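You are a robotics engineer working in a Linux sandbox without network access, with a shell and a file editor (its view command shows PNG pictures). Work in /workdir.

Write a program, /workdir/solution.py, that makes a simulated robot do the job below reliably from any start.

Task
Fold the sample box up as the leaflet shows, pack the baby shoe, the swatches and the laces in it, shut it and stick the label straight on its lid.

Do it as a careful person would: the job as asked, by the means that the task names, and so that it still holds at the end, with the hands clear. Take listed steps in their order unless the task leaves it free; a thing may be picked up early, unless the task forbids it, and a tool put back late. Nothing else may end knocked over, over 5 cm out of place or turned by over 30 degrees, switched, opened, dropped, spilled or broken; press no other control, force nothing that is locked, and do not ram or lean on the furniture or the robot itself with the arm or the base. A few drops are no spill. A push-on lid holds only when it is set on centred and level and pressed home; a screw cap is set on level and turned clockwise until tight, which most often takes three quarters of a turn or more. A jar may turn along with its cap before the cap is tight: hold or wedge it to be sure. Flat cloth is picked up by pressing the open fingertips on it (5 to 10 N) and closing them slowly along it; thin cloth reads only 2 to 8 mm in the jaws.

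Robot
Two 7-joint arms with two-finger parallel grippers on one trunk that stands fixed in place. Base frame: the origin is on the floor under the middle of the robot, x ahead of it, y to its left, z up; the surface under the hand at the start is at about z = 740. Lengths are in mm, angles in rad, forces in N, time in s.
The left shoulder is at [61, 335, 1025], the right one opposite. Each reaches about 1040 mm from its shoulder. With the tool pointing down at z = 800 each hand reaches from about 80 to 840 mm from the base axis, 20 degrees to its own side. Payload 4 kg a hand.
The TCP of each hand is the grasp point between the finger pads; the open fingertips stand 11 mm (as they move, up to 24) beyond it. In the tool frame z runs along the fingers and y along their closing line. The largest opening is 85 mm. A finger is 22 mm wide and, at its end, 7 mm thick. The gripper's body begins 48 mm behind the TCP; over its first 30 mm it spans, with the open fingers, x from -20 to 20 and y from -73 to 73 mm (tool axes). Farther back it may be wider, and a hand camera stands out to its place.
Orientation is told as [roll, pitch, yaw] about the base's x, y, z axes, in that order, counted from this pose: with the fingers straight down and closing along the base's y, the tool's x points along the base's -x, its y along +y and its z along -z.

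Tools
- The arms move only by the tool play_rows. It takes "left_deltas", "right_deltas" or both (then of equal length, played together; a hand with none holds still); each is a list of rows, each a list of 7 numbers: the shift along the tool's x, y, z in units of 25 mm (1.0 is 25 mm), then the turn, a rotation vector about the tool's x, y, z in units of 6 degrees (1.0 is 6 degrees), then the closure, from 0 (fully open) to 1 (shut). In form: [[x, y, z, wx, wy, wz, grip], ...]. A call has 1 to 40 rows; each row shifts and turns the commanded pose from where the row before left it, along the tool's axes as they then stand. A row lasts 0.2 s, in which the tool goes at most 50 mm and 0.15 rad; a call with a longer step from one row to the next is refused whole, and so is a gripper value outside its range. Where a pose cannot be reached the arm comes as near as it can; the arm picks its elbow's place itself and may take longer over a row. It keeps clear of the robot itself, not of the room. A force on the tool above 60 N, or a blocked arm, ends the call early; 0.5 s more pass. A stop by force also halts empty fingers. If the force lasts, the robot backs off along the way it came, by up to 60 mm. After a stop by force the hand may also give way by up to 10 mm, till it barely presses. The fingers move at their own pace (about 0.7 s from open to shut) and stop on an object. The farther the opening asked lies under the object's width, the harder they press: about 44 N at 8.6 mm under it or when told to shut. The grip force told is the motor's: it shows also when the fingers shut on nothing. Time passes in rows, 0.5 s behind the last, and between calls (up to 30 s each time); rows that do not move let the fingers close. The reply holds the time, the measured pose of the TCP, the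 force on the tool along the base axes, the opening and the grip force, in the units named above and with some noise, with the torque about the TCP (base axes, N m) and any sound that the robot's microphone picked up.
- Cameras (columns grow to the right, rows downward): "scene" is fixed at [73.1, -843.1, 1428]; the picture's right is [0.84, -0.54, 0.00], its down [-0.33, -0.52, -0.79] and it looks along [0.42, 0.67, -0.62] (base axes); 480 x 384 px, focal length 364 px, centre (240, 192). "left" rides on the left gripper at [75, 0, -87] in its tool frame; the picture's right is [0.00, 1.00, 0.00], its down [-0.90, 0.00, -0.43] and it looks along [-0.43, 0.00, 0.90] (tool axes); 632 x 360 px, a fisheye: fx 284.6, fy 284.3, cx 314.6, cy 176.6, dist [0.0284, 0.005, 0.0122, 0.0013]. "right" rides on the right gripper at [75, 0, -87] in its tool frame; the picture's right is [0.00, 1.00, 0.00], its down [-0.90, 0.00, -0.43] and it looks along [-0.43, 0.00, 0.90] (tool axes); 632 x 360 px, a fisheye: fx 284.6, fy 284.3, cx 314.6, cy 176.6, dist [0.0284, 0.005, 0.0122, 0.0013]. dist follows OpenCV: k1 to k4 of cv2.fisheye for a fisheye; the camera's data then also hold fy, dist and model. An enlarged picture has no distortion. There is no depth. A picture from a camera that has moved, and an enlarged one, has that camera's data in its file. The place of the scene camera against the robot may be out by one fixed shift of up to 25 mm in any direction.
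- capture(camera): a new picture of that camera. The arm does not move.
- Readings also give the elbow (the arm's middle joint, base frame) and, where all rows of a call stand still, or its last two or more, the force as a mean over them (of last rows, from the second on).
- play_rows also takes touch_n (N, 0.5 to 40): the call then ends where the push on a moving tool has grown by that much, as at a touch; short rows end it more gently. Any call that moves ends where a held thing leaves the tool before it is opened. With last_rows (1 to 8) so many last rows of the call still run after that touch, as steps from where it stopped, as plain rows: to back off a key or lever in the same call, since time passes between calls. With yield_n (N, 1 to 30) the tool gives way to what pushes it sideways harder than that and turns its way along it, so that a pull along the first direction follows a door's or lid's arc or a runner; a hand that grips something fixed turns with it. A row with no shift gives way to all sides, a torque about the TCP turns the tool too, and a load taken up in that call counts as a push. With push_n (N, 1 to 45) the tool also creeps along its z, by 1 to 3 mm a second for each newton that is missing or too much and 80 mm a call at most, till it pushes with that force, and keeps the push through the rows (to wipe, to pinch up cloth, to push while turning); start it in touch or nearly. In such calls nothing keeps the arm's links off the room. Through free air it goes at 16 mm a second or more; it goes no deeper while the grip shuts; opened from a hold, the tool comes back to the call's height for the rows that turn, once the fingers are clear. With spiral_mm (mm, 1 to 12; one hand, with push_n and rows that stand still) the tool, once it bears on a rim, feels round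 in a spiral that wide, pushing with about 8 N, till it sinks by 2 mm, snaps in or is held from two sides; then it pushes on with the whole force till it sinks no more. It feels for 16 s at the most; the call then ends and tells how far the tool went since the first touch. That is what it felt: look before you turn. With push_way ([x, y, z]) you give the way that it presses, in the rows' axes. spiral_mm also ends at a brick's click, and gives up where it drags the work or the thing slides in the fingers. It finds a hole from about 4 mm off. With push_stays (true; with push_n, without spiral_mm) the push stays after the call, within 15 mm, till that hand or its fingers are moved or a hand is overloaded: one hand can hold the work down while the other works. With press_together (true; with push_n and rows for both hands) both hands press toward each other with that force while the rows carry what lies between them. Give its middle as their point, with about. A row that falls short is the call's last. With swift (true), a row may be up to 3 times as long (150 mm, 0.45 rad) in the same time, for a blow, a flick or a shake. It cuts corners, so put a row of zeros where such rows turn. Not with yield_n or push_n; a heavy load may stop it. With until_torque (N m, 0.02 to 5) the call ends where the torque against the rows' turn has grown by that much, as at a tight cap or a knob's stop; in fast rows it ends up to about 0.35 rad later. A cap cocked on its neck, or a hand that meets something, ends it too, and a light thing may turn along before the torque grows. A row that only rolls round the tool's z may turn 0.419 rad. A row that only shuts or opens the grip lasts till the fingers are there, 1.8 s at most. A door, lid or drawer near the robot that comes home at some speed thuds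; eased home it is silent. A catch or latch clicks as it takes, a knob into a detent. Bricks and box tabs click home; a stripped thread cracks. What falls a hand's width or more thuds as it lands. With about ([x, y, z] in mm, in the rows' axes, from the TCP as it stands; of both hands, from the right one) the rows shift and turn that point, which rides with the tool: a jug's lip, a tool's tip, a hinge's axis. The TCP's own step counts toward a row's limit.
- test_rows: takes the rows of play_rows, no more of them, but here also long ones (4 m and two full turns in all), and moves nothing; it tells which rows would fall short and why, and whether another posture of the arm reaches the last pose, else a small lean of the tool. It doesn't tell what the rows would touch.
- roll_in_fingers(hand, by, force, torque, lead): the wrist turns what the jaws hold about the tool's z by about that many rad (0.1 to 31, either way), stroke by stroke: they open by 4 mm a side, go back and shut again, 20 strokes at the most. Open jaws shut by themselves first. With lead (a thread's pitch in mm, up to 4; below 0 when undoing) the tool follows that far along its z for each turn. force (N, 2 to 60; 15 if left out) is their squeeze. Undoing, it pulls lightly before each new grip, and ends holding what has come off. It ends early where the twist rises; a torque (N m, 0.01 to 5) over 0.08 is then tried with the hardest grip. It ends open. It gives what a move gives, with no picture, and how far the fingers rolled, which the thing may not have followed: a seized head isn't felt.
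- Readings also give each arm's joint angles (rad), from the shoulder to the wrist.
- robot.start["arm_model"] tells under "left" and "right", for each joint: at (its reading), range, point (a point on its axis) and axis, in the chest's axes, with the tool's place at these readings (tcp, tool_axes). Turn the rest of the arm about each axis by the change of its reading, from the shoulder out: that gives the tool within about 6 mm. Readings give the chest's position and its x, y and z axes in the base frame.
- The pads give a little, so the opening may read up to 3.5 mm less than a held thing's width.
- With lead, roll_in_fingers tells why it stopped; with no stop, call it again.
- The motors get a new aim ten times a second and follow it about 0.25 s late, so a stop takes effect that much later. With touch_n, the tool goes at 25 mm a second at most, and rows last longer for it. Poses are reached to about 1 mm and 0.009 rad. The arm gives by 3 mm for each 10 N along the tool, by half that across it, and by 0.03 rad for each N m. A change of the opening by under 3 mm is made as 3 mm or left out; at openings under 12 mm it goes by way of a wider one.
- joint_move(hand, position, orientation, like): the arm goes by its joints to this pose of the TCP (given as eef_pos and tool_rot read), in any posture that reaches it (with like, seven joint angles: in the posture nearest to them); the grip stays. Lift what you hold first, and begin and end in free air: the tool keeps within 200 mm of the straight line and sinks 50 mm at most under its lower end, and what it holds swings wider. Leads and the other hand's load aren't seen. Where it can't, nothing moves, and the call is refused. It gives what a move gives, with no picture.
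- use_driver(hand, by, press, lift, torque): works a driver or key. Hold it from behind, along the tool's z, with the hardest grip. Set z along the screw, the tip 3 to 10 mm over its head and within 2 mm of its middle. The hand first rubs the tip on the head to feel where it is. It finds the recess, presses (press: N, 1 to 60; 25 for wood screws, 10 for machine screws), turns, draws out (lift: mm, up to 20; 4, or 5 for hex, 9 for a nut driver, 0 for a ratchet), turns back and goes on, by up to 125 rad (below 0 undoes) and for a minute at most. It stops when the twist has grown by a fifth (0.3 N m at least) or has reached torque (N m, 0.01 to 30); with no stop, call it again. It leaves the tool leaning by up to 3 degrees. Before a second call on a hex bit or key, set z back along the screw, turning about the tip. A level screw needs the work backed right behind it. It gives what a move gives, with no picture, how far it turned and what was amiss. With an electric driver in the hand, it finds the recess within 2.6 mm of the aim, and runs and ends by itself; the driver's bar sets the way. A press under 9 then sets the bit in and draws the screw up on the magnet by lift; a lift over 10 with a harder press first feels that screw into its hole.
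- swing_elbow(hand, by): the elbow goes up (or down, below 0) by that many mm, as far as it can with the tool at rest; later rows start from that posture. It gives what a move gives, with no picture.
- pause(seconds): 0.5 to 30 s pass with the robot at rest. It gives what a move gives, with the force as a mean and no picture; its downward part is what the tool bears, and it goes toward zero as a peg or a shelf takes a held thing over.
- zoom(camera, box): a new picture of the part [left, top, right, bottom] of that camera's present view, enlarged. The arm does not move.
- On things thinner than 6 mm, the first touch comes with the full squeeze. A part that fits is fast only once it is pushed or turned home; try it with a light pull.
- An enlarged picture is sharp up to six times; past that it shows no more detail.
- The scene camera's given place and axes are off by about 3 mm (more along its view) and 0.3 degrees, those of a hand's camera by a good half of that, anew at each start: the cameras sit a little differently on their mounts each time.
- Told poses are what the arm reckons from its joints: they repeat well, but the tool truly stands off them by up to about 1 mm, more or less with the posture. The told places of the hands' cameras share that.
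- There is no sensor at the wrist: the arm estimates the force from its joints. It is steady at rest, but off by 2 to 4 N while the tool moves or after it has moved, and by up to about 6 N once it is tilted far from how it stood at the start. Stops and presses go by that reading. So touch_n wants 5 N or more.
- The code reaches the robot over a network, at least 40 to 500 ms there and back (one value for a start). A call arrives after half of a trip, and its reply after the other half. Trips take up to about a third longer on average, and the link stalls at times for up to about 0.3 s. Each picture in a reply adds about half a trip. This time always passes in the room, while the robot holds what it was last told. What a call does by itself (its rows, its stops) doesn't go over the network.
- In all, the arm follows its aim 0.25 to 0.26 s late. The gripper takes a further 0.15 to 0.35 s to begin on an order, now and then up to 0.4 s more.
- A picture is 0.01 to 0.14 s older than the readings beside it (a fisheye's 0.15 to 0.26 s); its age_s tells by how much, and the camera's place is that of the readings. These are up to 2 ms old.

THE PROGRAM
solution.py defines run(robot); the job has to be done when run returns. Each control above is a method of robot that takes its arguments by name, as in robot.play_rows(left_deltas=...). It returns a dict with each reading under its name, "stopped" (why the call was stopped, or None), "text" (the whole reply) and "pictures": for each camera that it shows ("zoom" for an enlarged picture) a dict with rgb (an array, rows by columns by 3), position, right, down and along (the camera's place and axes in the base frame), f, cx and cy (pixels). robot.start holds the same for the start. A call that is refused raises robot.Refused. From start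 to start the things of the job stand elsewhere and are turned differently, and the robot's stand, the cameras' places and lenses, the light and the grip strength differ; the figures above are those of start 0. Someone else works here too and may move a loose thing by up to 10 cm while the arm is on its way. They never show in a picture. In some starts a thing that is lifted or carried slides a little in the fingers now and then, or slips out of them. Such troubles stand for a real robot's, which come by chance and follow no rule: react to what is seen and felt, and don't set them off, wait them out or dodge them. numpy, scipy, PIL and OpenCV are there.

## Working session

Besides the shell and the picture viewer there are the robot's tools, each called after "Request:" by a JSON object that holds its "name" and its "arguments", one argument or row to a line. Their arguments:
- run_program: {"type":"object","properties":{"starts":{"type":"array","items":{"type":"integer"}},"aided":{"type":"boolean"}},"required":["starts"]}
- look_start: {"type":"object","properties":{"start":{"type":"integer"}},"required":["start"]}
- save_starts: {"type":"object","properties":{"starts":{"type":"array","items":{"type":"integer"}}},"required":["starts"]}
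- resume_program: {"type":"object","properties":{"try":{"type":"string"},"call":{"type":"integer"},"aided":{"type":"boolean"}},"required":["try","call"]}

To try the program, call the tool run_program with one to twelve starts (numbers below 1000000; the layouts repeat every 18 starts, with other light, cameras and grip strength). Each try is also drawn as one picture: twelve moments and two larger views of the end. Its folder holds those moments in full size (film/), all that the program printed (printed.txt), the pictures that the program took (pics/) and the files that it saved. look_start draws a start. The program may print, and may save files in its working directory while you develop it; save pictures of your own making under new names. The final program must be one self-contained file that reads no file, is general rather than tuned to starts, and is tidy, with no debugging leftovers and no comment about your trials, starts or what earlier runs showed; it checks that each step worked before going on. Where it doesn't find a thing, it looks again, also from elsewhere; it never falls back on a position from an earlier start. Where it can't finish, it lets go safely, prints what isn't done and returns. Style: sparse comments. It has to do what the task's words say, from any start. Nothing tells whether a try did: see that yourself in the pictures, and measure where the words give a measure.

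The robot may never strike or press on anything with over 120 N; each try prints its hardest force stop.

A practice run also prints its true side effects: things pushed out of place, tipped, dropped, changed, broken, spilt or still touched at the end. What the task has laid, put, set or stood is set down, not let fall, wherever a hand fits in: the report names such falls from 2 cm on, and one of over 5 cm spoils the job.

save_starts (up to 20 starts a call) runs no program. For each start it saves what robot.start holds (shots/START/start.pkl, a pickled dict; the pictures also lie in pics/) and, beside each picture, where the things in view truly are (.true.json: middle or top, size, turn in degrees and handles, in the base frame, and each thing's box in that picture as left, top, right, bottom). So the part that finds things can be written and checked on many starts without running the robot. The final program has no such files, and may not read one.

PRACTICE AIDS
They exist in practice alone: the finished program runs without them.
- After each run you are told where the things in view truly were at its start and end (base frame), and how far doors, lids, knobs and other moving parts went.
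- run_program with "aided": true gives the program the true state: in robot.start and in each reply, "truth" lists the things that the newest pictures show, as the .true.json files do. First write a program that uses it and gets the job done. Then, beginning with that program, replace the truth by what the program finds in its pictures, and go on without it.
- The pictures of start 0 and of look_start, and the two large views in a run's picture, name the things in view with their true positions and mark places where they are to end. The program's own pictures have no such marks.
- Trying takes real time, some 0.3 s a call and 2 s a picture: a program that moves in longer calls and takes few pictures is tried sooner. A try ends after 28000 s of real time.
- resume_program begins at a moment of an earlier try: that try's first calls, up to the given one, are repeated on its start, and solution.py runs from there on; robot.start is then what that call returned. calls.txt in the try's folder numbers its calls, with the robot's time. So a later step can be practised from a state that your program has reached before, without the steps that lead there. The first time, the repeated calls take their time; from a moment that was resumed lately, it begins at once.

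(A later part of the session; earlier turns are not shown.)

```bash
cd /workdir; dev/sum.sh 096 2>/dev/null; for d in runs/096_start*; do echo $d; grep -E '^(carried|bearing|held|pushed back|upright)' $d/log.txt | tail -n +6 | sed -E 's/ e-?[0-9]+ j[-0-9,|]+//g; s/ r\[-6[^l]*l\[/ l[/' | cut -c1-150; done
```

```text
420(6) push*4 set[24.8, 1.8, 17.4] clk22 out[0, 0] ajar0.00 label(2,-22,0.1) laid-0.4 
430(16) laid*2 set[25.5, 1.5, 16.6] clk22 out[0, 0] ajar0.00 label(4,-20,0.2) laid1.0 
432(0) set[27.2, 2.4, 16.3] clk22 out[0, 0] ajar0.00 label(2,-22,0.5) laid0.1 
451(1) gripped*4 set[27.8, 1.5, 16.8] clk22 out[0, 0] ajar0.00 label(2,-21,-0.4) laid0.5 
       !! t331 stopped in row 4 (right hand): the held thing left the tool
460(10) set[27.8, 1.3, 17.0] clk22 out[0, 0] ajar0.00 label(6,-20,0.5) laid0.6 
516(12) set[27.8, 1.6, 16.4] clk22 out[0, 0] ajar0.00 label(0,-21,0.4) laid0.2 
runs/096_start420
carried t98 l[106.3 61.8 172.1] d[1 0 -0] f[-2 2 2] w2.6 box-1,0,0/0 F90 Lid-20
bearing t107 l[106.8 63.1 171.0] d[-0 0 -11] f[-2 2 16] w3.3 box-2,1,0/0
held t131 l[74.0 62.6 178.7] d[-0 -1 -11] f[0 2 20] w3.3 box-2,1,0/0 F84 B92 Lid-10 RBe96
bearing t210 r[-9.9 -91.9 47.2] d[-1 -1 -10] f[-2 -3 18] w9.6 box-2,-2,-1/0
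upright t413 l[66.4 -40.6 206.3] d[-2 1 -7] f[1 1 10] w2.6 box-9,-0,-0/0 B91 Lid-6 T6
upright t452 r[65.4 39.6 209.7] d[-1 0 -7] f[2 -5 9] w2.6 box2,-0,-0/0 Lid-2 T1
runs/096_start430
carried t88 l[107.6 61.8 172.6] d[0 0 -1] f[0 7 5] w2.7 box0,0,0/0 F90 Lid-20
bearing t97 l[106.7 65.2 171.3] d[-0 0 -11] f[2 5 20] w3.6 box-0,2,1/0
held t123 l[74.9 64.2 179.6] d[-1 -2 -11] f[2 9 27] w3.1 box-1,2,1/0 F84 Lid-10 RBe96
bearing t199 r[-12.2 -92.1 46.9] d[-2 -2 -9] f[0 0 14] w9.7 box-3,-1,-0/0
upright t410 l[66.1 -38.9 207.0] d[-2 -1 -7] f[4 -1 14] w2.7 box3,0,0/0 B91 Lid-1
upright t450 r[66.5 39.4 208.8] d[-2 1 -7] f[2 0 11] w2.7 box4,1,-0/0 Lid-1 T1
runs/096_start432
carried t94 l[107.4 62.6 172.7] d[0 -1 -1] f[-2 -2 -6] w3.2 box0,0,0/1 F91 Lid-18
bearing t104 l[109.1 64.8 170.4] d[-1 -0 -11] f[-2 1 7] w3.2 box-0,1,0/0
held t131 l[74.6 62.8 177.8] d[-1 -1 -11] f[1 2 8] w3.2 box-1,0,-1/0 F84 B92 Lid-10 RBe96
bearing t213 r[-10.7 -91.2 46.2] d[-2 -1 -9] f[-3 -1 19] w9.6 box-1,-1,-0/0
upright t445 l[66.4 -39.0 208.1] d[-2 -1 -7] f[-1 -0 9] w2.8 box6,2,0/0 B91 Lid-0
upright t488 r[66.9 40.0 209.5] d[-3 0 -7] f[2 2 9] w2.8 box3,0,-0/0 Lid-2 T2
runs/096_start451
carried t84 l[105.9 61.4 173.5] d[2 1 -2] f[-3 -4 7] w3.2 box1,-1,0/0 F91 Lid-23
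bearing t94 l[104.2 64.4 170.6] d[2 1 -10] f[-2 -2 22] w3.6 box-0,1,0/0
held t118 l[73.6 62.4 180.5] d[0 -0 -11] f[0 4 25] w3.2 box-3,1,-1/0 F84 B92 Lid-9 RBe96
bearing t196 r[-9.7 -92.3 45.4] d[-3 -2 -11] f[-2 -0 18] w9.7 box-2,-2,-1/0
upright t422 l[66.2 -40.3 205.9] d[-2 0 -7] f[1 -2 13] w2.9 box-11,-1,0/0 B91 Lid-8 T7
upright t462 r[66.1 40.2 209.1] d[-2 -0 -7] f[4 0 8] w2.9 box3,1,-1/0 Lid-2 T1
runs/096_start460
carried t87 l[106.7 62.4 172.2] d[1 -0 -1] f[3 -1 -3] w3.2 box-1,-1,1/1 F92 B84 Lid-16
bearing t96 l[107.7 61.8 168.1] d[-0 1 -11] f[4 -1 14] w3.2 box-2,1,0/0
held t121 l[73.9 62.8 175.3] d[-0 -1 -11] f[1 2 16] w3.2 box-3,2,0/0 F85 B91 Lid-8 RBe96
bearing t200 r[-9.9 -91.8 48.1] d[-2 -3 -10] f[0 -0 15] w9.5 box-1,-2,-0/0
upright t411 l[64.7 -39.5 207.0] d[-1 -0 -7] f[2 -0 10] w2.7 box5,0,-0/0 B91 Lid-0
upright t450 r[65.9 39.6 210.0] d[-2 0 -7] f[1 -3 8] w2.7 box4,-3,-0/0 Lid-0 T-0
runs/096_start516
carried t87 l[107.6 62.8 172.5] d[-0 -1 -1] f[3 0 -6] w3.2 box0,0,0/1 F92 B85 Lid-17
bearing t96 l[110.6 63.9 168.5] d[-2 -0 -10] f[2 1 10] w3.2 box1,1,0/0
held t121 l[74.1 61.1 175.9] d[-0 1 -11] f[-1 3 12] w3.2 box-2,-1,-1/0 F84 B92 Lid-9 RBe96
bearing t195 r[-14.1 -89.7 45.5] d[-2 -3 -9] f[-1 -1 16] w9.7 box-2,1,-1/0
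upright t403 l[65.9 -39.4 208.4] d[-2 -1 -7] f[2 3 9] w2.8 box4,3,0/0 B91 Lid-1
upright t445 r[66.4 39.4 209.3] d[-2 1 -7] f[2 0 12] w2.8 box5,-0,-0/0 Lid-1 T1
```

```bash
cd /workdir; cat src/b_see.py src/c_plan.py; cat dev/final.py
```

```text
# ---------------------------------------------------------------- seeing
def ramp(x, a, b):
    return np.clip((x - a) / (b - a), 0, 1).astype(np.float32)


def smooth(pic):
    return cv2.GaussianBlur(np.asarray(pic['rgb'], np.float32), (0, 0), 0.6) + 4


def balanced(pic, grey):
    """The picture in units of that grey; what is too bright for the camera stays white."""
    return np.minimum(smooth(pic) / grey, 257 / grey.max())


def colour_cast(pic):
    """How a camera shows grey: the coolest of the colours that are common in the bright parts of a picture."""
    rgb = smooth(pic)
    rgb = rgb[rgb.min(2) > 0.6 * np.percentile(rgb.min(2), 90)]
    warm, steps = np.log(rgb[:, 0] / rgb[:, 2]), np.arange(-0.45, 0.7, 0.01)
    count = V(*[(abs(warm - x) < 0.03).sum() for x in steps])
    grey = np.median(rgb[abs(warm - steps[np.argmax(count > 0.3 * count.max())] - 0.03) < 0.06], 0)
    return grey / grey[1]


class View:
    """A hand camera's picture, balanced against the grey of the room, with a soft mask for each colour."""

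    def __init__(self, pic, hand, cast, mount=np.zeros(6)):
        self.hand = hand
        self.told = {k: np.array(v) if isinstance(v, (list, tuple)) else v for k, v in pic.items() if k != 'rgb'}
        self.remount(mount)
        rgb = balanced(pic, cast)
        hi, lo = rgb.max(2), rgb.min(2)
        grey = (hi - lo < 0.15 * hi) & (hi >= np.percentile(hi, 45))
        r, g, b = balanced(pic, cast * (np.median(rgb[grey], 0) if grey.sum() > 500 else hi.mean())).transpose(2, 0, 1)
        warm, rosy = np.log(r / b), np.log(r / g)
        self.warm, self.light = warm.astype(np.float32), g.astype(np.float32)
        lit = ramp(g, 0.08, 0.14)
        self.mask = {
            'card': ramp(warm, 0.08, 0.32) * ramp(rosy - 0.55 * warm, 0.04, 0) * ramp(g, 0.15, 0.25),
            'pale': ramp(abs(warm), 0.32, 0.08) * ramp(g, 0.42, 0.58),
            'gold': ramp(warm, 0.05, 0.3),
            'red': ramp(rosy, 0.2, 0.4) * ramp(rosy - 0.76 * warm, -0.02, 0.04) * lit,
            'blue': ramp(-warm, 0.35, 0.6) * lit,
            'brown': (ramp(warm, 0.12, 0.28) * ramp(rosy - 0.44 * warm, -0.02, 0.03) * ramp(rosy - 0.85 * warm, 0.03, -0.03)
                      * ramp(g, 0.85, 0.7) * lit),
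            'slate': ramp(-warm, 0.02, 0.1) * ramp(-warm, 0.6, 0.45) * ramp(g, 0.75, 0.6) * lit,
        }

    def remount(self, mount):
        """Corrects the camera's place by a shift (mm) and a turn (degrees) in its own axes."""
        axes = np.column_stack([self.told[k] for k in ('right', 'down', 'along')])
        self.at, self.axes = self.told['position'] + axes @ mount[:3], axes @ turn(mount[3:], 1)

    def pixel(self, P):
        c, (x, y, z) = self.told, np.moveaxis((np.asarray(P, float) - self.at) @ self.axes, -1, 0)
        r = np.maximum(np.hypot(x, y), 1e-9)
        t = np.minimum(np.arctan2(r, z), 1.5)
        s = t * np.polyval([*c['dist'][::-1], 1], t * t) / r
        return np.stack([c['cx'] + c['f'] * x * s, c['cy'] + c['fy'] * y * s], -1)

    @staticmethod
    def sample(image, uv):
        uv = (uv - 0.5).astype(np.float32)
        return cv2.remap(image, uv[..., 0], uv[..., 1], cv2.INTER_LINEAR)

    def plan(self, image, F, w, cells, cell):
        """The image as it lies on the level w above the table, in a square round the frame F."""
        g = np.arange(-cells, cells + 1) * cell
        return self.sample(image, self.pixel(F.o + np.dstack(np.broadcast_arrays(g[:, None], g, w)) @ F.M.T))


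def stencil(polygon, rim, yaw, cell, n):
    """Weights that average over a polygon, or over a rim that wide round it."""
    fine = np.zeros((4 * n, 4 * n), np.uint8)
    points = (polygon @ rz(yaw)[:2, :2].T)[:, ::-1] * 4 / cell + 2 * n - 0.5
    cv2.fillPoly(fine, [np.round(points * 16).astype(np.int32)], 255, shift=4)
    if rim:
        fine = 255 * ((cv2.distanceTransform(255 - fine, cv2.DIST_L2, 3) < 1 + 4 * rim / cell) & (fine == 0)).astype(np.uint8)
    k = cv2.resize(fine, (n, n), interpolation=cv2.INTER_AREA).astype(np.float32)
    return k / k.sum()


def search(views, look, F, reach, yaws, cell, allowed=None):
    """Score and frame of the best fit within `reach` of F; a look lists patches (colour, level, polygon, rim, weight)."""
    half = math.ceil(max(np.linalg.norm(p[2], axis=1).max() + p[3] for p in look) / cell)
    m = round(reach / cell)
    plans = {key: np.max([v.plan(v.mask[key[0]], F, key[1], m + half, cell) for v in views], 0) for key in {p[:2] for p in look}}
    g = np.arange(-m, m + 1) * cell
    places = F.o[:2] + np.dstack(np.broadcast_arrays(g[:, None], g)) @ F.M[:2, :2].T
    barred = 0 if allowed is None else 9.0 * ~allowed(places)
    best = (-9, F)
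    for yaw in yaws:
        score = -barred
        for key, plan in plans.items():
            k = sum(p[4] * stencil(p[2], p[3], yaw, cell, 2 * half + 1) for p in look if p[:2] == key)
            score = score + cv2.matchTemplate(plan, k.astype(np.float32), cv2.TM_CCORR)
        i = np.unravel_index(score.argmax(), score.shape)
        if score[i] > best[0]:
            best = (float(score[i]), Frame(*places[i], wrap(F.yaw + yaw), F.o[2]))
    return best


def edge_marks(view, F, shape, reach):
    """Where the edges of a shape show: points of the model, and their normals and places in the picture."""
    edges, inner, outer = shape
    P, T = [], []
    eye = F.local(view.at)[:2]
    for a, b, low, high in edges:
        t = unit(b - a)
        for d in np.arange(3, np.linalg.norm(b - a) - 2.9, 4.0):
            P.append(V(*(a + t * d), low if (eye - a) @ V(t[1], -t[0]) > 0 else high))
            T.append(V(*t, 0))
    P, T = np.array(P), np.array(T)
    world = F.o + P @ F.M.T
    uv = view.pixel(world)
    along = view.pixel(world + T @ F.M.T) - uv
    out = view.pixel(world + np.cross(T, (0, 0, 1)) @ F.M.T) - uv
    normal = along[:, ::-1] * (1, -1) / np.maximum(np.linalg.norm(along, axis=1), 1e-9)[:, None]
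    scale = (normal * out).sum(1)
    normal *= np.sign(scale)[:, None]
    steps = np.arange(-30, 30.1, 0.5)
    line = uv[:, None] + normal[:, None] * steps[:, None]
    inside, outside = (view.sample(view.mask[name], line) for name in (inner, outer))
    k = np.r_[np.ones(6), np.zeros(9)][None].astype(np.float32) / 6
    fit = np.minimum(cv2.filter2D(inside, -1, k), cv2.filter2D(outside, -1, k[:, ::-1]))
    drop = cv2.filter2D(inside - outside, -1, V([1, 1, 1, 0, -1, -1, -1]) / 6)
    worth = (fit > 0.6) * drop * (abs(steps) < np.clip(reach * abs(scale), 2, 24)[:, None])
    i = np.clip(worth.argmax(1), 6, len(steps) - 7)
    good = (worth.max(1) > 0.2) & (abs(scale) > 0.25)
    rows, near = np.arange(len(i))[:, None], i[:, None] + np.arange(-5, 6)
    signal = view.sample(view.warm if 'card' in (inner, outer) else view.light, line)[rows, near]
    slope = np.maximum(np.gradient(signal, axis=1) * np.sign(signal[:, -1:] - signal[:, :1]), 0) ** 2 + 1e-9
    shift = (slope * steps[near]).sum(1) / slope.sum(1) - 0.3 * (inner == 'card')
    return P[good], normal[good], (uv + normal * shift[:, None])[good]


def misfit(view, F, marks):
    P, normal, uv = marks
    return ((view.pixel(F.o + P @ F.M.T) - uv) * normal).sum(1)


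def fit_edges(views, F, shape, reach=10.0):
    """The frame near F whose edges lie on those seen, and how unsure it is at the worst (mm or degrees)."""
    for r in (reach, max(reach / 3, 3), 2):
        marks = [edge_marks(v, F, shape, r) for v in views]
        errors = lambda d: np.concatenate([misfit(v, F.moved(*d), m) for v, m in zip(views, marks)] + [d * (0.02, 0.02, 0.04)])
        fit = least_squares(errors, np.zeros(3), loss='cauchy', f_scale=max(0.6, r / 5))
        F = F.moved(*fit.x)
    return F, 2 * np.sqrt(np.diag(np.linalg.inv(fit.jac.T @ fit.jac + 1e-6 * np.eye(3))).max())


def fit_mounts(views, F):
    """How each camera sits on its hand, from views of the flat blank at F."""
    spread = np.r_[([1.7] * 3 + [0.17] * 3 + [1.0] * 3) * 2, 50, 50, 20, [0.3] * 3 * len(views)]
    x = np.zeros(len(spread))

    def place(x):
        for i, v in enumerate(views):
            own = x[:9] if v.hand == L else x[9:18]
            v.remount(own[:6])
            v.at = v.at + own[6:] + x[21 + 3 * i:24 + 3 * i]
        return F.moved(*x[18:21])

    def errors(x):
        G = place(x)
        return np.concatenate([0.6 * soft * np.arctan(misfit(v, G, m) / soft) for v, m in zip(views, marks)] + [x / spread])

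    for reach, soft in ((10, 3), (4, 1.3), (2, 1)):
        G = place(x)
        marks = [edge_marks(v, G, FLAT, reach) for v in views]
        x = least_squares(errors, x, max_nfev=12).x
    return {L: x[:6], R: x[9:15]}


def table_edge(views, limit):
    """The x of the table's near edge: the last step from dark to light short of `limit`."""
    rise = []
    for v in views:
        light, card = (v.plan(image, Frame(300, 0, 0), 0, 100, 4)[50:150] for image in (v.light, v.mask['card']))
        step = np.log(np.maximum(light[2:], 0.05) / np.maximum(light[:-2], 0.05))
        rise.append(np.clip(step, 0, 0.3) * (light[2:] > 0.6) * (card[2:] + card[:-2] < 0.5))
    x = 104 + 4 * np.arange(98)
    strength = np.sort(rise, 0)[-2:].min(0).mean(1) * (x < limit)
    return float(x[strength > 0.6 * strength.max()].max() if strength.max() > 0.08 else limit)


def sides(polygon, low, high, keep=lambda u, v: True):
    """Those edges of an upright prism whose middles `keep` lets through."""
    return [(a, b, low, high) for a, b in zip(polygon, np.roll(polygon, -1, 0)) if keep(*(a + b) / 2)]


def blob(colour, w, polygon, rim, weight=1.0):
    return [(colour, w, polygon, 0, weight), (colour, w, polygon, rim, -weight)]


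BLANK = mirrored([(-131.5, 12), (-131, 86), (-127.5, 97), (-126.5, 124), (-113, 148.5), (-72, 148.5), (-65, 147), (-64, 160),
                  (-60, 164), (-57.5, 232), (-48, 235), (-26, 235), (-20, 232.8), (20, 232.8), (26, 235), (48, 235), (57.5, 232),
                  (60, 164), (64, 160), (65, 147), (72, 148.5), (113, 148.5), (126.5, 124), (128, 94), (134, 86), (142, 103),
                  (162, 124), (186, 140), (228, 140), (247, 85), (258, 76), (298, 76), (311, 69), (316.5, 56)])
SHOE = mirrored([(-62, 6), (-55, 15), (-42, 19), (-15, 18), (10, 21), (30, 25), (46, 20), (57, 10), (61, 3)])
OUTLINE = {'baby shoe': SHOE, 'swatches': rect(-33, 33, -21, 21), 'laces': rect(-38, 38, -12, 12), 'boot': 2.04 * SHOE,
           'label': rect(-46, 96, -60, 60), 'leaflet': rect(-64, 270, -230, 230)}
HEIGHT = {'baby shoe': 44, 'swatches': 17, 'laces': 18, 'boot': 70, 'label': 75, 'leaflet': 0}

# A shape is its edges, the colour inside and the colour outside.
FRONT = sides(rect(-65.4, 0, -88, 88), 0, 69, lambda u, v: u < -60)
FLAT = (sides(BLANK, 0, CARD), 'card', 'pale')
FLAP = {s: (sides(BLANK, 0, CARD, lambda u, v: s * v > 161) + FRONT, 'card', 'pale') for s in NAME}
TRAY = (sides(rect(-62, 30, -94.7, 94.7), 0, 70, lambda u, v: abs(v) > 90) + FRONT, 'card', 'pale')
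SHUT = (sides(rect(-65.4, 65.4, -94.7, 94.7), 0, 70), 'card', 'pale')
ON_FEEDER = (sides(rect(-12, 46, -50, 50), 75, 75, lambda u, v: u > 0), 'pale', 'slate')
ON_LID = (sides(rect(-46, 46, -50, 50), LID, LID), 'pale', 'card')
LAID = (sides(rect(-46, 46, -50, 50), LID + 1, LID + 1, lambda u, v: u > v), 'pale', 'card')

# For each thing: its look, the turns that it may have, the grid of the search and the least score.
LOOKS = {
    'baby shoe': (blob('red', 20, SHOE, 10, 1.5) + [('red', 30, rect(-50, -25, -7, 7), 0, -0.2)], range(0, 360, 10), 4, 0.42),
    'swatches': (blob('brown', 17, rect(-33, 2.5, -21, 21), 7, 0.8) + blob('gold', 17, rect(6.5, 11.5, -2.5, 2.5), 3, 0.3)
                 + [('pale', 17, rect(4, 33, -21, 21), 0, 0.2), ('red', 17, OUTLINE['swatches'], 0, -1),
                    ('card', 17, rect(-33, 2.5, -21, 21), 0, -0.5)], range(0, 360, 10), 3, 0.55),
    'laces': ([('blue', 12, rect(16, 37, -10, 10), 0, 0.5), ('blue', 12, rect(-37, -16, -10, 10), 0, 0.5),
               ('blue', 12, rect(-13, 13, -9, 9), 0, -0.6), ('blue', 12, rect(-37, 37, -11, 11), 7, -1.2)], range(0, 180, 10), 3, 0.5),
    'boot': (blob('blue', 25, OUTLINE['boot'], 15, 1.3), range(0, 360, 15), 8, 0.5),
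    'label': ([('slate', 75, rect(46, 94, -58, 58), 0, 0.5), ('slate', 75, rect(-14, 46, 50, 58), 0, 0.15),
               ('slate', 75, rect(-14, 46, -58, -50), 0, 0.15), ('slate', 75, rect(-46, 46, -50, 50), 0, -0.6),
               ('pale', 75, rect(-46, 46, -50, 50), 0, 0.25), ('slate', 75, OUTLINE['label'], 20, -0.3)], range(-66, 67, 6), 4, 0.55),
}


def spot(views, name, near=None, allowed=None):
    """The frame of a thing, near a place or anywhere on the table; None where no view shows it."""
    look, yaws, cell, least = LOOKS[name]
    F, radius = (Frame(520, 0, 0), 600) if near is None else (near.moved(0, 0, -near.yaw), 130)
    (score, F), view = max(((search([v], look, F, radius, yaws, cell, allowed), v) for v in views), key=lambda r: r[0][0])
    score, F = search([view], look, F, 8, [a + b for a in range(-10, 11, 2) for b in (0, 180)[:1 + (max(yaws) > 180)]], 1)
    note('spot', name, score, F)
    return F if score > least else None


def spot_blank(views):
    score, F = search(views, blob('card', 2, BLANK, 25), Frame(450, 0, 0), 280, range(-60, 61, 3), 5)
    note('spot', 'blank', score, F)
    return fit_edges(views, F, FLAT, 14)[0] if score > 0.45 else None


def spot_shape(view, F, shape, radius=110, least=0.4):
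    """The frame near F at which a view shows the edges of a shape, or None."""
    eye, look = F.local(view.at)[:2], []
    edges = [e for e in shape[0] if np.linalg.norm(e[1] - e[0]) > 15]
    whole = sum(np.linalg.norm(b - a) for a, b, _, _ in edges)
    for a, b, low, high in edges:
        out = unit(b - a)[::-1] * (1, -1)
        w, share = low if (eye - a) @ out > 0 else high, np.linalg.norm(b - a) / whole
        look += [(shape[1], w, V(a, b, b + k * 9 * out, a + k * 9 * out), 0, -k * share) for k in (-1, 1)]
    turns = max(6, radius // 18)
    score, F = search([view], look, F, radius, range(-3 * turns, 3 * turns + 1, 3), 3)
    F, unsure = fit_edges([view], F, shape, 7)
    note('spot', 'shape %.1f' % unsure, score, F)
    return F if score > least and unsure < 4 else None


def share(view, colour, F, points):
    """How much of a colour a view shows at these points of a frame."""
    return float(view.sample(view.mask[colour], view.pixel(F.o + np.array(points, float) @ F.M.T)[None]).mean())


# ---------------------------------------------------------------- finding things and choosing places
# Zones round the box (u from, u to, |v| up to) that each thing has to stay out of.
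LOW, TALL = [(-66, 66, 238), (-15, 15, 268)], [(-115, 115, 240), (-30, 30, 303)]
FOLDING_ROOM = {'swatches': LOW, 'laces': LOW, 'leaflet': LOW, 'boot': TALL, 'label': TALL,
                'baby shoe': [(-66, 66, 238), (-25, 25, 283), (-112, 112, 190)]}
PACKING_ROOM = {**dict.fromkeys(('swatches', 'laces', 'baby shoe'), [(-130, 200, 160), (20, 170, 210)]),
                **dict.fromkeys(('boot', 'label'), [(-90, 160, 190)]), 'leaflet': [(-66, 130, 170)]}
OUTLOOKS = [(500, 310, 1060, 270), (460, 250, 1080, 90), (620, 270, 1060, 130), (380, 300, 1080, 220)]


def outlook(A, i):
    """Views of the table from the i-th pair of high poses."""
    x, y, z, yaw = OUTLOOKS[i]
    A.unwind()
    A.travel({h: V(x, h * y, z, h * yaw, 0, 0, 85) for h in NAME}, 290)
    return A.look(L, R)


class Table:
    """The near edge of the table and the places at which the things were last seen."""

    def __init__(self):
        self.edge, self.things = 0.0, {}

    def within(self, places):
        return (places[..., 0] > self.edge - 10) & (places[..., 0] < self.edge + 600)

    def note(self, views):
        for name in LOOKS:
            F = spot(views, name, allowed=self.within)
            if F is not None:
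                self.things[name] = F

    def seek(self, A, name):
        """Looks for a thing from one place after another."""
        for i in range(len(OUTLOOKS)):
            F = spot(outlook(A, i), name, allowed=self.within)
            if F is not None:
                self.things[name] = F
                return F
        raise Trouble('the %s cannot be found' % name)

    def survey(self, A):
        """Finds the flat blank, sets the cameras right by it and notes what lies round it."""
        views = [View(A.robot.start['pictures'][NAME[h]], h, A.cast[h]) for h in NAME]
        for i in range(len(OUTLOOKS)):
            views += outlook(A, i)
            B = spot_blank(views[-2:])
            if B is None:
                continue
            A.go({L: [B.pose(L, 50, 110, 230, 180, gap=85)], R: [B.pose(R, -20, 150, 230, 90, gap=85)]}, 45, 8.4)
            views += A.look(L, R)
            B = spot_blank(views[-2:])
            if B is None:
                continue
            alike = [v for v in views if len(edge_marks(v, B, FLAT, 8)[0]) > 110]
            if min(sum(v.hand == h for v in alike) for h in NAME) >= 2:
                break
        if B is None:
            raise Trouble('the flat box cannot be found')
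        A.mount = fit_mounts(alike, B) if alike else A.mount
        for v in views:
            v.remount(A.mount[v.hand])
        B = fit_edges(views[-2:], B, FLAT, 5)[0]
        self.edge = table_edge(views, B.o[0] - 40)
        # The back right of the table is left to the leaflet.
        self.things['leaflet'] = Frame(self.edge + 470, -330, 0).tilted(0, 54)
        self.note(views[2:])
        for name in LOOKS:
            if name not in self.things and name != 'boot':
                self.seek(A, name)
        note('survey', len(alike), self.edge, B, *A.mount.values())
        return B

    def best_place(self, room, poses, near=None):
        """The frame for the box that best keeps its zones clear of the things and the hand poses within reach."""
        places = V(*[(x, y, 0) for x in np.arange(max(self.edge + 85, 390), self.edge + 281, 10) for y in range(-150, 151, 10)])
        borders = {name: V(*[F.at(*p, 0) for a, b, _, _ in sides(OUTLINE[name], 0, 0) for p in span(a, b, 12)])
                   for name, F in self.things.items()}
        cost = (((places[:, :2] - (440, 0)) / (50, 60)) ** 2).sum(1)
        if near is not None:
            cost += np.linalg.norm((places - near.o)[:, :2], axis=1) / 15
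        best = (math.inf,)
        for yaw in range(-30, 31, 3):
            clear = np.full(len(places), 30.0)
            for name, points in borders.items():
                u, v, _ = np.moveaxis((points - places[:, None]) @ rz(yaw), -1, 0)
                for a, b, side in room[name]:
                    clear = np.minimum(clear, np.maximum(np.maximum(a - u, u - b), abs(v) - side).min(1))
            arm = np.linalg.norm(V(*[wrist(h, q) for h, q in poses(Frame(0, 0, yaw))])[:, None] + places, axis=-1)
            total = (cost + 0.4 * abs(yaw) + np.interp(clear, (-100, 6, 30), (300, 0, -12))
                     + np.interp(arm.min(0), (100, 262, 285), (400, 10, 0)) + np.interp(arm.max(0), (660, 700, 900), (0, 15, 400)))
            i = total.argmin()
            best = min(best, (total[i], *places[i, :2], yaw))
        note('place', *best)
        return Frame(*best[1:])

    def folding_place(self):
        def poses(B):
            return [(L, lid_grip(B, 88, 0, -50)), (R, front_grip(B, 76))] + [
                (s, q) for s in NAME for q in (astride(B, s, 205, 72, 42, 40), straddle(B, s, 80, 138, 45, 48), ear_pose(B, s, -1, 0))]

        return self.best_place(FOLDING_ROOM, poses)

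    def packing_place(self, near):
        psi = label_angle(self.things['label'])

        def poses(B):
            return [(L, laying(label_place(B), psi, *p)) for p in LAYING] + [
                (h, q) for h in NAME for q in (top_grip(B, h, -24, 75), lane(B, h, 0, 60), wing_grip(B, h, 0, 100, 0, 44))] + [
                (L, backed(wing_grip(B, L, 66, -20, 7, 12), 70)), (R, side_view(B))]

        return self.best_place(PACKING_ROOM, poses, near)
import re, glob, py_compile
s = ''.join(open(f).read() for f in sorted(glob.glob('/workdir/src/[a-f]_*.py')))
s = ''.join(l for l in s.splitlines(True) if not re.match(r'\s+(log|note|trace)\(', l))
s = s.replace("seen(self.robot.capture(camera=NAME[h]))", "self.robot.capture(camera=NAME[h])")
open('/workdir/solution.py', 'w').write(s)
py_compile.compile('/workdir/solution.py', doraise=True)
print(len(s.splitlines()), 'lines; longest', max(map(len, s.splitlines())))
```

```bash
cd /workdir; python3 dev/final.py; python3 dev/unused.py; cp solution.py tmp/final_097.py; grep -nE '\b(log|note|trace|seen)\(' solution.py
```

```text
1482 lines; longest 135
unused def run
undefined set()
396:    warm, steps = np.log(rgb[:, 0] / rgb[:, 2]), np.arange(-0.45, 0.7, 0.01)
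413:        warm, rosy = np.log(r / b), np.log(r / g)
558:        step = np.log(np.maximum(light[2:], 0.05) / np.maximum(light[:-2], 0.05))
669:    def note(self, views):
709:        self.note(views[2:])
```

Request:
{"name": "run_program", "arguments": {
  "starts": [564,565,566,567,568,569,570,571,572,573,574,575]
}}

```text
start 564: the program ran to its end; ended at 576 s after 282 calls; force stops 0; side effects: none; picture: runs/097_start564/film.png
truly, at the start (base frame, mm): sample box middle [490.0, -49.0, 741.0], turned -69.0 degrees; baby shoe middle [459.0, -343.0, 762.0], turned 76.0 degrees; sample box inside top [493.0, -48.0, 743.0], turned -69.0 degrees; swatches middle [716.0, -307.0, 748.0], turned 154.0 degrees; laces middle [569.0, 400.0, 749.0], turned 6.0 degrees; label middle [738.0, 260.0, 815.0], turned -95.0 degrees; sample box left back ear middle [537.0, 96.0, 741.0], turned to 0.0 degrees (shut 90.0, open 0.0); sample box left inner wall middle [416.0, 138.0, 741.0], turned to 0.0 degrees (shut 90.0, open 0.0); sample box left wall top middle [430.0, 104.0, 741.0], turned to 0.0 degrees (shut 90.0, open 0.0); sample box left outer wall middle [443.0, 69.0, 741.0], turned to 0.0 degrees (shut 90.0, open 0.0); sample box left lid wing middle [633.0, 122.0, 741.0], turned to 0.0 degrees (shut 90.0, open 0.0); sample box right front ear middle [443.0, -195.0, 741.0], turned to -0.0 degrees (shut 90.0, open 0.0); sample box right wall top middle [550.0, -203.0, 741.0], turned to 0.0 degrees (shut 90.0, open 0.0); sample box right inner wall middle [563.0, -237.0, 741.0], turned to 0.0 degrees (shut 90.0, open 0.0); sample box right outer wall middle [536.0, -168.0, 741.0], turned to 0.0 degrees (shut 90.0, open 0.0); sample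 box back wall middle [581.0, -14.0, 741.0], turned to -0.0 degrees (shut 90.0, open 0.0)
truly, at the end (base frame, mm): label middle [467.0, 2.0, 809.0], turned -89.0 degrees; football boot middle [583.0, -458.0, 775.0], turned 90.0 degrees; sample box left wall top middle [464.0, 112.0, 810.0], turned to 83.6 degrees (shut 90.0, open 0.0); sample box left inner wall middle [464.0, 109.0, 777.0], turned to 95.7 degrees (shut 90.0, open 0.0); sample box right wall top middle [466.0, -68.0, 810.0], turned to 83.4 degrees (shut 90.0, open 0.0); sample box right outer wall middle [466.0, -71.0, 776.0], turned to 89.6 degrees (shut 90.0, open 0.0); sample box right inner wall middle [466.0, -64.0, 777.0], turned to 96.0 degrees (shut 90.0, open 0.0); label feeder middle [775.0, 257.0, 777.0], turned -95.0 degrees; sample box lid middle [466.0, 22.0, 807.0], turned to 91.1 degrees (shut 90.0, open 0.0); sample box back wall middle [529.0, 23.0, 776.0], turned to 91.0 degrees (shut 90.0, open 0.0); sample box front wall middle [401.0, 21.0, 775.0], turned to 89.3 degrees (shut 90.0, open 0.0); leaflet middle [894.0, -371.0, 873.0], turned -91.0 degrees; shoe jack middle [625.0, -699.0, 793.0], turned -180.0 degrees
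truly, parts that move: sample box left back ear turns from 90 (shut) to 0 (open) degrees: 0 at the start, -0.9 to 172 on the way, 89.6 at the end; sample box left inner wall turns from 90 (shut) to 0 (open) degrees: 0 at the start, 0 to 135.3 on the way, 95.7 at the end; sample box left wall top turns from 90 (shut) to 0 (open) degrees: 0 at the start, 0 to 87.5 on the way, 83.6 at the end; sample box left outer wall turns from 90 (shut) to 0 (open) degrees: 0 at the start, -0.1 to 90.5 on the way, 89.6 at the end; sample box left lid wing turns from 90 (shut) to 0 (open) degrees: 0 at the start, -1.5 to 172 on the way, 103.2 at the end; sample box right front ear turns from 90 (shut) to 0 (open) degrees: -0 at the start, -11 to 169.1 on the way, 89.6 at the end; sample box right wall top turns from 90 (shut) to 0 (open) degrees: 0 at the start, -0.4 to 89.3 on the way, 83.4 at the end; sample box right inner wall turns from 90 (shut) to 0 (open) degrees: 0 at the start, 0 to 131.3 on the way, 96 at the end

start 565: the program ran to its end; ended at 605 s after 289 calls; force stops 0; side effects: none; picture: runs/097_start565/film.png
truly, at the start (base frame, mm): sample box middle [369.0, -42.0, 741.0], turned -75.0 degrees; baby shoe middle [396.0, -361.0, 762.0], turned -121.0 degrees; sample box inside top [373.0, -41.0, 743.0], turned -75.0 degrees; swatches middle [576.0, -399.0, 748.0], turned -3.0 degrees; laces middle [376.0, 272.0, 749.0], turned 129.0 degrees; label middle [565.0, 297.0, 815.0], turned -123.0 degrees; sample box right inner wall middle [420.0, -237.0, 741.0], turned to 0.0 degrees (shut 90.0, open 0.0); sample box right back ear middle [492.0, -133.0, 741.0], turned to 0.0 degrees (shut 90.0, open 0.0); sample box right wall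 top middle [410.0, -202.0, 741.0], turned to 0.0 degrees (shut 90.0, open 0.0); sample box right outer wall middle [401.0, -166.0, 741.0], turned to 0.0 degrees (shut 90.0, open 0.0); sample box right lid wing middle [585.0, -97.0, 741.0], turned to 0.0 degrees (shut 90.0, open 0.0); sample box left back ear middle [432.0, 97.0, 741.0], turned to 0.0 degrees (shut 90.0, open 0.0); sample box right front ear middle [305.0, -182.0, 741.0], turned to -0.0 degrees (shut 90.0, open 0.0); sample box left lid wing middle [530.0, 111.0, 741.0], turned to 0.0 degrees (shut 90.0, open 0.0); sample box back wall middle [464.0, -18.0, 741.0], turned to -0.0 degrees (shut 90.0, open 0.0); sample box left wall top middle [327.0, 117.0, 741.0], turned to 0.0 degrees (shut 90.0, open 0.0)
truly, at the end (base frame, mm): label middle [476.0, -81.0, 809.0], turned -95.0 degrees; label feeder middle [596.0, 277.0, 777.0], turned -123.0 degrees; sample box right wall top middle [465.0, -148.0, 810.0], turned to 85.5 degrees (shut 90.0, open 0.0); football boot middle [433.0, -508.0, 775.0], turned 90.0 degrees; sample box right outer wall middle [465.0, -151.0, 776.0], turned to 89.6 degrees (shut 90.0, open 0.0); sample box right inner wall middle [466.0, -144.0, 777.0], turned to 93.9 degrees (shut 90.0, open 0.0); leaflet middle [739.0, -425.0, 873.0], turned -90.0 degrees; sample box right lid wing middle [467.0, -135.0, 782.0], turned to 101.5 degrees (shut 90.0, open 0.0); sample box lid middle [474.0, -58.0, 807.0], turned to 91.1 degrees (shut 90.0, open 0.0); sample box back wall middle [537.0, -64.0, 776.0], turned to 91.0 degrees (shut 90.0, open 0.0); sample box left wall top middle [482.0, 32.0, 810.0], turned to 80.3 degrees (shut 90.0, open 0.0); sample box tuck flap middle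 [413.0, -52.0, 774.0], turned to 88.6 degrees (shut 90.0, open 0.0); sample box front wall middle [410.0, -52.0, 775.0], turned to 89.3 degrees (shut 90.0, open 0.0); sample box left outer wall middle [483.0, 35.0, 776.0], turned to 89.7 degrees (shut 90.0, open 0.0); sample box left inner wall middle [482.0, 28.0, 777.0], turned to 99.0 degrees (shut 90.0, open 0.0); sample box left lid wing middle [481.0, 18.0, 782.0], turned to 103.1 degrees (shut 90.0, open 0.0)
truly, parts that move: sample box right inner wall turns from 90 (shut) to 0 (open) degrees: 0 at the start, 0 to 132 on the way, 93.9 at the end; sample box right back ear turns from 90 (shut) to 0 (open) degrees: 0 at the start, 0 to 172 on the way, 89.6 at the end; sample box right wall top turns from 90 (shut) to 0 (open) degrees: 0 at the start, -0.2 to 90.8 on the way, 85.5 at the end; sample box right outer wall turns from 90 (shut) to 0 (open) degrees: 0 at the start, -1.9 to 90.5 on the way, 89.6 at the end; sample box right lid wing turns from 90 (shut) to 0 (open) degrees: 0 at the start, -1.5 to 172 on the way, 101.5 at the end; sample box left back ear turns from 90 (shut) to 0 (open) degrees: 0 at the start, 0 to 172 on the way, 89.6 at the end; sample box right front ear turns from 90 (shut) to 0 (open) degrees: -0 at the start, -12.2 to 170.4 on the way, 89.6 at the end; sample box left lid wing turns from 90 (shut) to 0 (open) degrees: 0 at the start, -1.4 to 172 on the way, 103.1 at the end

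start 566: the program ran to its end; ended at 603 s after 286 calls; force stops 0; side effects: none; picture: runs/097_start566/film.png
truly, at the start (base frame, mm): sample box middle [387.0, -6.0, 741.0], turned -94.0 degrees; baby shoe middle [378.0, -318.0, 762.0], turned -71.0 degrees; sample box inside top [391.0, -6.0, 743.0], turned -94.0 degrees; swatches middle [501.0, -303.0, 748.0], turned -14.0 degrees; laces middle [342.0, 334.0, 749.0], turned 126.0 degrees; label middle [545.0, 301.0, 815.0], turned -74.0 degrees; sample box left back ear middle [492.0, 106.0, 741.0], turned to 0.0 degrees (shut 90.0, open 0.0); label feeder middle [581.0, 311.0, 777.0], turned -74.0 degrees; sample box left inner wall middle [401.0, 195.0, 741.0], turned to 0.0 degrees (shut 90.0, open 0.0); sample box left wall top middle [399.0, 158.0, 741.0], turned to 0.0 degrees (shut 90.0, open 0.0); sample box left lid wing middle [590.0, 87.0, 741.0], turned to 0.0 degrees (shut 90.0, open 0.0); sample box left outer wall middle [396.0, 121.0, 741.0], turned to 0.0 degrees (shut 90.0, open 0.0); sample box back wall middle [485.0, -13.0, 741.0], turned to -0.0 degrees (shut 90.0, open 0.0); sample box lid middle [581.0, -20.0, 741.0], turned to -0.0 degrees (shut 90.0, open 0.0); sample box left front ear middle [299.0, 119.0, 741.0], turned to -0.0 degrees (shut 90.0, open 0.0); sample box right back ear middle [475.0, -131.0, 741.0], turned to 0.0 degrees (shut 90.0, open 0.0)
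truly, at the end (base frame, mm): label middle [518.0, -29.0, 809.0], turned -90.0 degrees; label feeder middle [581.0, 311.0, 777.0], turned -74.0 degrees; football boot middle [483.0, -458.0, 775.0], turned 90.0 degrees; leaflet middle [747.0, -367.0, 873.0], turned -92.0 degrees; sample box right wall top middle [512.0, -98.0, 810.0], turned to 86.2 degrees (shut 90.0, open 0.0); sample box left wall top middle [512.0, 82.0, 810.0], turned to 82.5 degrees (shut 90.0, open 0.0); sample box right outer wall middle [512.0, -101.0, 776.0], turned to 89.6 degrees (shut 90.0, open 0.0); sample box right inner wall middle [512.0, -94.0, 776.0], turned to 93.2 degrees (shut 90.0, open 0.0); sample box right lid wing middle [512.0, -85.0, 782.0], turned to 101.6 degrees (shut 90.0, open 0.0); sample box left outer wall middle [512.0, 86.0, 776.0], turned to 89.6 degrees (shut 90.0, open 0.0); sample box left inner wall middle [512.0, 78.0, 777.0], turned to 96.8 degrees (shut 90.0, open 0.0); sample box left lid wing middle [512.0, 68.0, 782.0], turned to 103.2 degrees (shut 90.0, open 0.0); sample box lid middle [512.0, -8.0, 807.0], turned to 91.1 degrees (shut 90.0, open 0.0); sample box front wall middle [447.0, -8.0, 775.0], turned to 89.3 degrees (shut 90.0, open 0.0); sample box back wall middle [575.0, -8.0, 776.0], turned to 91.0 degrees (shut 90.0, open 0.0); shoe jack middle [525.0, -699.0, 793.0], turned -180.0 degrees
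truly, parts that move: sample box left back ear turns from 90 (shut) to 0 (open) degrees: 0 at the start, 0 to 172 on the way, 89.6 at the end; sample box left inner wall turns from 90 (shut) to 0 (open) degrees: 0 at the start, 0 to 134.5 on the way, 96.8 at the end; sample box left wall top turns from 90 (shut) to 0 (open) degrees: 0 at the start, 0 to 89.5 on the way, 82.5 at the end; sample box left lid wing turns from 90 (shut) to 0 (open) degrees: 0 at the start, -1.4 to 172 on the way, 103.2 at the end; sample box left outer wall turns from 90 (shut) to 0 (open) degrees: 0 at the start, 0 to 90.4 on the way, 89.6 at the end; sample box back wall turns from 90 (shut) to 0 (open) degrees: -0 at the start, -0.8 to 132.6 on the way, 91 at the end; sample box lid turns from 90 (shut) to 0 (open) degrees: -0 at the start, -46.5 to 91.1 on the way, 91.1 at the end; sample box left front ear turns from 90 (shut) to 0 (open) degrees: -0 at the start, -11.2 to 171.1 on the way, 89.6 at the end

start 567: the program ran to its end; ended at 585 s after 281 calls; force stops 0; side effects: none; picture: runs/097_start567/film.png
truly, at the start (base frame, mm): sample box middle [373.0, 96.0, 741.0], turned -96.0 degrees; baby shoe middle [266.0, -158.0, 762.0], turned 166.0 degrees; sample box inside top [377.0, 95.0, 743.0], turned -96.0 degrees; swatches middle [583.0, -207.0, 748.0], turned -103.0 degrees; laces middle [297.0, 326.0, 749.0], turned 101.0 degrees; label middle [454.0, 423.0, 815.0], turned -95.0 degrees; sample box right lid wing middle [557.0, -31.0, 741.0], turned to 0.0 degrees (shut 90.0, open 0.0); sample box right back ear middle [458.0, -32.0, 741.0], turned to 0.0 degrees (shut 90.0, open 0.0); label feeder middle [491.0, 420.0, 777.0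], turned -95.0 degrees; leaflet middle [739.0, -275.0, 873.0], turned -90.0 degrees; sample box right inner wall middle [353.0, -105.0, 741.0], turned to 0.0 degrees (shut 90.0, open 0.0); sample box right wall top middle [357.0, -68.0, 741.0], turned to 0.0 degrees (shut 90.0, open 0.0); sample box left inner wall middle [393.0, 296.0, 741.0], turned to 0.0 degrees (shut 90.0, open 0.0); sample box left wall top middle [390.0, 260.0, 741.0], turned to 0.0 degrees (shut 90.0, open 0.0); sample box right outer wall middle [361.0, -31.0, 741.0], turned to 0.0 degrees (shut 90.0, open 0.0); sample box left back ear middle [481.0, 204.0, 741.0], turned to 0.0 degrees (shut 90.0, open 0.0)
truly, at the end (base frame, mm): label middle [466.0, 40.0, 809.0], turned -89.0 degrees; label feeder middle [491.0, 420.0, 777.0], turned -95.0 degrees; football boot middle [433.0, -358.0, 775.0], turned 90.0 degrees; sample box left wall top middle [462.0, 151.0, 810.0], turned to 80.3 degrees (shut 90.0, open 0.0); sample box left outer wall middle [462.0, 154.0, 776.0], turned to 89.7 degrees (shut 90.0, open 0.0); leaflet middle [741.0, -276.0, 873.0], turned -91.0 degrees; sample box left inner wall middle [462.0, 147.0, 777.0], turned to 99.0 degrees (shut 90.0, open 0.0); sample box left lid wing middle [463.0, 137.0, 782.0], turned to 103.2 degrees (shut 90.0, open 0.0); shoe jack middle [475.0, -599.0, 793.0], turned -180.0 degrees; sample box lid middle [463.0, 61.0, 807.0], turned to 91.1 degrees (shut 90.0, open 0.0); sample box back wall middle [526.0, 61.0, 776.0], turned to 91.0 degrees (shut 90.0, open 0.0); sample box right wall top middle [463.0, -29.0, 810.0], turned to 83.3 degrees (shut 90.0, open 0.0); sample box tuck flap middle [401.0, 61.0, 774.0], turned to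 88.5 degrees (shut 90.0, open 0.0); sample box front wall middle [398.0, 61.0, 775.0], turned to 89.4 degrees (shut 90.0, open 0.0); sample box right outer wall middle [463.0, -33.0, 776.0], turned to 89.6 degrees (shut 90.0, open 0.0); sample box right inner wall middle [463.0, -25.0, 777.0], turned to 96.0 degrees (shut 90.0, open 0.0)
truly, parts that move: sample box right lid wing turns from 90 (shut) to 0 (open) degrees: 0 at the start, -2.8 to 172 on the way, 101.7 at the end; sample box right back ear turns from 90 (shut) to 0 (open) degrees: 0 at the start, 0 to 172 on the way, 89.6 at the end; sample box right inner wall turns from 90 (shut) to 0 (open) degrees: 0 at the start, 0 to 132.3 on the way, 96 at the end; sample box right wall top turns from 90 (shut) to 0 (open) degrees: 0 at the start, -0.2 to 88.1 on the way, 83.3 at the end; sample box left inner wall turns from 90 (shut) to 0 (open) degrees: 0 at the start, 0 to 134.8 on the way, 99 at the end; sample box left wall top turns from 90 (shut) to 0 (open) degrees: 0 at the start, 0 to 87.1 on the way, 80.3 at the end; sample box right outer wall turns from 90 (shut) to 0 (open) degrees: 0 at the start, -1.7 to 90.5 on the way, 89.6 at the end; sample box left back ear turns from 90 (shut) to 0 (open) degrees: 0 at the start, 0 to 172 on the way, 89.6 at the end

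start 568: the program ran to its end; ended at 586 s after 286 calls; force stops 0; side effects: none; picture: runs/097_start568/film.png
truly, at the start (base frame, mm): sample box middle [495.0, 68.0, 741.0], turned -116.0 degrees; baby shoe middle [697.0, -179.0, 762.0], turned 101.0 degrees; sample box inside top [498.0, 67.0, 743.0], turned -116.0 degrees; swatches middle [521.0, -162.0, 748.0], turned 102.0 degrees; laces middle [463.0, 332.0, 749.0], turned -10.0 degrees; label middle [657.0, 386.0, 815.0], turned -115.0 degrees; label feeder middle [690.0, 370.0, 777.0], turned -115.0 degrees; sample box right back ear middle [530.0, -80.0, 741.0], turned to 0.0 degrees (shut 90.0, open 0.0); sample box right lid wing middle [624.0, -113.0, 741.0], turned to 0.0 degrees (shut 90.0, open 0.0); sample box right wall top middle [423.0, -80.0, 741.0], turned to 0.0 degrees (shut 90.0, open 0.0); sample box right inner wall middle [407.0, -113.0, 741.0], turned to 0.0 degrees (shut 90.0, open 0.0); sample box right outer wall middle [439.0, -46.0, 741.0], turned to 0.0 degrees (shut 90.0, open 0.0); sample box left inner wall middle [582.0, 250.0, 741.0], turned to 0.0 degrees (shut 90.0, open 0.0); sample box back wall middle [583.0, 26.0, 741.0], turned to -0.0 degrees (shut 90.0, open 0.0); sample box left wall top middle [567.0, 217.0, 741.0], turned to 0.0 degrees (shut 90.0, open 0.0); sample box lid middle [670.0, -16.0, 741.0], turned to -0.0 degrees (shut 90.0, open 0.0)
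truly, at the end (base frame, mm): label middle [532.0, 91.0, 809.0], turned -102.0 degrees; sample box left wall top middle [551.0, 199.0, 810.0], turned to 80.8 degrees (shut 90.0, open 0.0); football boot middle [583.0, -408.0, 775.0], turned 90.0 degrees; sample box left outer wall middle [552.0, 202.0, 776.0], turned to 89.7 degrees (shut 90.0, open 0.0); sample box left inner wall middle [551.0, 195.0, 777.0], turned to 98.5 degrees (shut 90.0, open 0.0); sample box left lid wing middle [549.0, 185.0, 782.0], turned to 103.2 degrees (shut 90.0, open 0.0); label feeder middle [690.0, 370.0, 777.0], turned -115.0 degrees; sample box lid middle [533.0, 111.0, 807.0], turned to 91.1 degrees (shut 90.0, open 0.0); sample box front wall middle [469.0, 125.0, 775.0], turned to 89.3 degrees (shut 90.0, open 0.0); sample box tuck flap middle [472.0, 124.0, 774.0], turned to 88.6 degrees (shut 90.0, open 0.0); sample box back wall middle [594.0, 98.0, 776.0], turned to 91.0 degrees (shut 90.0, open 0.0); sample box right wall top middle [513.0, 23.0, 810.0], turned to 78.7 degrees (shut 90.0, open 0.0); sample box right inner wall middle [514.0, 27.0, 777.0], turned to 100.6 degrees (shut 90.0, open 0.0); shoe jack middle [625.0, -649.0, 793.0], turned -180.0 degrees; sample box right outer wall middle [512.0, 20.0, 776.0], turned to 89.7 degrees (shut 90.0, open 0.0); leaflet middle [881.0, -314.0, 873.0], turned -90.0 degrees
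truly, parts that move: sample box right back ear turns from 90 (shut) to 0 (open) degrees: 0 at the start, 0 to 172 on the way, 89.6 at the end; sample box right lid wing turns from 90 (shut) to 0 (open) degrees: 0 at the start, -2.9 to 172 on the way, 101.8 at the end; sample box right wall top turns from 90 (shut) to 0 (open) degrees: 0 at the start, 0 to 82.2 on the way, 78.7 at the end; sample box right inner wall turns from 90 (shut) to 0 (open) degrees: 0 at the start, 0 to 131.9 on the way, 100.6 at the end; sample box right outer wall turns from 90 (shut) to 0 (open) degrees: 0 at the start, -1.9 to 90.4 on the way, 89.7 at the end; sample box left inner wall turns from 90 (shut) to 0 (open) degrees: 0 at the start, 0 to 136.3 on the way, 98.5 at the end; sample box back wall turns from 90 (shut) to 0 (open) degrees: -0 at the start, -0.8 to 132.9 on the way, 91 at the end; sample box left wall top turns from 90 (shut) to 0 (open) degrees: 0 at the start, 0 to 87 on the way, 80.8 at the end

start 569: the program ran to its end; ended at 849 s after 361 calls; force stops 0; side effects: none; picture: runs/097_start569/film.png
truly, at the start (base frame, mm): sample box middle [408.0, -93.0, 741.0], turned -79.0 degrees; baby shoe middle [317.0, -336.0, 762.0], turned -110.0 degrees; sample box inside top [412.0, -92.0, 743.0], turned -79.0 degrees; swatches middle [517.0, -373.0, 748.0], turned -156.0 degrees; laces middle [287.0, 176.0, 749.0], turned -23.0 degrees; label middle [417.0, 296.0, 815.0], turned -69.0 degrees; label feeder middle [452.0, 309.0, 777.0], turned -69.0 degrees; sample box left back ear middle [481.0, 42.0, 741.0], turned to 0.0 degrees (shut 90.0, open 0.0); sample box left lid wing middle [580.0, 49.0, 741.0], turned to 0.0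 degrees (shut 90.0, open 0.0); sample box right inner wall middle [446.0, -291.0, 741.0], turned to 0.0 degrees (shut 90.0, open 0.0); sample box left inner wall middle [370.0, 105.0, 741.0], turned to 0.0 degrees (shut 90.0, open 0.0); sample box right wall top middle [439.0, -255.0, 741.0], turned to 0.0 degrees (shut 90.0, open 0.0); sample box left wall top middle [377.0, 69.0, 741.0], turned to 0.0 degrees (shut 90.0, open 0.0); sample box right outer wall middle [432.0, -218.0, 741.0], turned to 0.0 degrees (shut 90.0, open 0.0); sample box left outer wall middle [384.0, 32.0, 741.0], turned to 0.0 degrees (shut 90.0, open 0.0); sample box right back ear middle [525.0, -191.0, 741.0], turned to 0.0 degrees (shut 90.0, open 0.0)
truly, at the end (base frame, mm): label middle [447.0, -128.0, 809.0], turned -95.0 degrees; label feeder middle [452.0, 309.0, 777.0], turned -69.0 degrees; sample box right wall top middle [436.0, -197.0, 810.0], turned to 78.7 degrees (shut 90.0, open 0.0); sample box right outer wall middle [436.0, -200.0, 776.0], turned to 89.7 degrees (shut 90.0, open 0.0); sample box right inner wall middle [436.0, -193.0, 777.0], turned to 100.5 degrees (shut 90.0, open 0.0); sample box right lid wing middle [438.0, -183.0, 782.0], turned to 102.4 degrees (shut 90.0, open 0.0); leaflet middle [720.0, -412.0, 873.0], turned -91.0 degrees; football boot middle [433.0, -508.0, 775.0], turned 90.0 degrees; sample box lid middle [445.0, -107.0, 807.0], turned to 91.1 degrees (shut 90.0, open 0.0); sample box back wall middle [508.0, -113.0, 776.0], turned to 91.0 degrees (shut 90.0, open 0.0); sample box front wall middle [381.0, -101.0, 775.0], turned to 89.3 degrees (shut 90.0, open 0.0); sample box left wall top middle [453.0, -17.0, 810.0], turned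 to 82.7 degrees (shut 90.0, open 0.0); sample box left lid wing middle [453.0, -31.0, 782.0], turned to 103.2 degrees (shut 90.0, open 0.0); sample box left inner wall middle [453.0, -21.0, 777.0], turned to 96.7 degrees (shut 90.0, open 0.0); sample box left outer wall middle [454.0, -14.0, 776.0], turned to 89.6 degrees (shut 90.0, open 0.0)
truly, parts that move: sample box left back ear turns from 90 (shut) to 0 (open) degrees: 0 at the start, 0 to 172 on the way, 89.6 at the end; sample box left lid wing turns from 90 (shut) to 0 (open) degrees: 0 at the start, -1.4 to 172 on the way, 103.2 at the end; sample box right inner wall turns from 90 (shut) to 0 (open) degrees: 0 at the start, 0 to 135.7 on the way, 100.5 at the end; sample box left inner wall turns from 90 (shut) to 0 (open) degrees: 0 at the start, -0.4 to 136.3 on the way, 96.7 at the end; sample box right wall top turns from 90 (shut) to 0 (open) degrees: 0 at the start, -0.1 to 87.3 on the way, 78.7 at the end; sample box left wall top turns from 90 (shut) to 0 (open) degrees: 0 at the start, -0.4 to 88.9 on the way, 82.7 at the end; sample box right outer wall turns from 90 (shut) to 0 (open) degrees: 0 at the start, -1.9 to 90.4 on the way, 89.7 at the end; sample box left outer wall turns from 90 (shut) to 0 (open) degrees: 0 at the start, -0.1 to 90.5 on the way, 89.6 at the end

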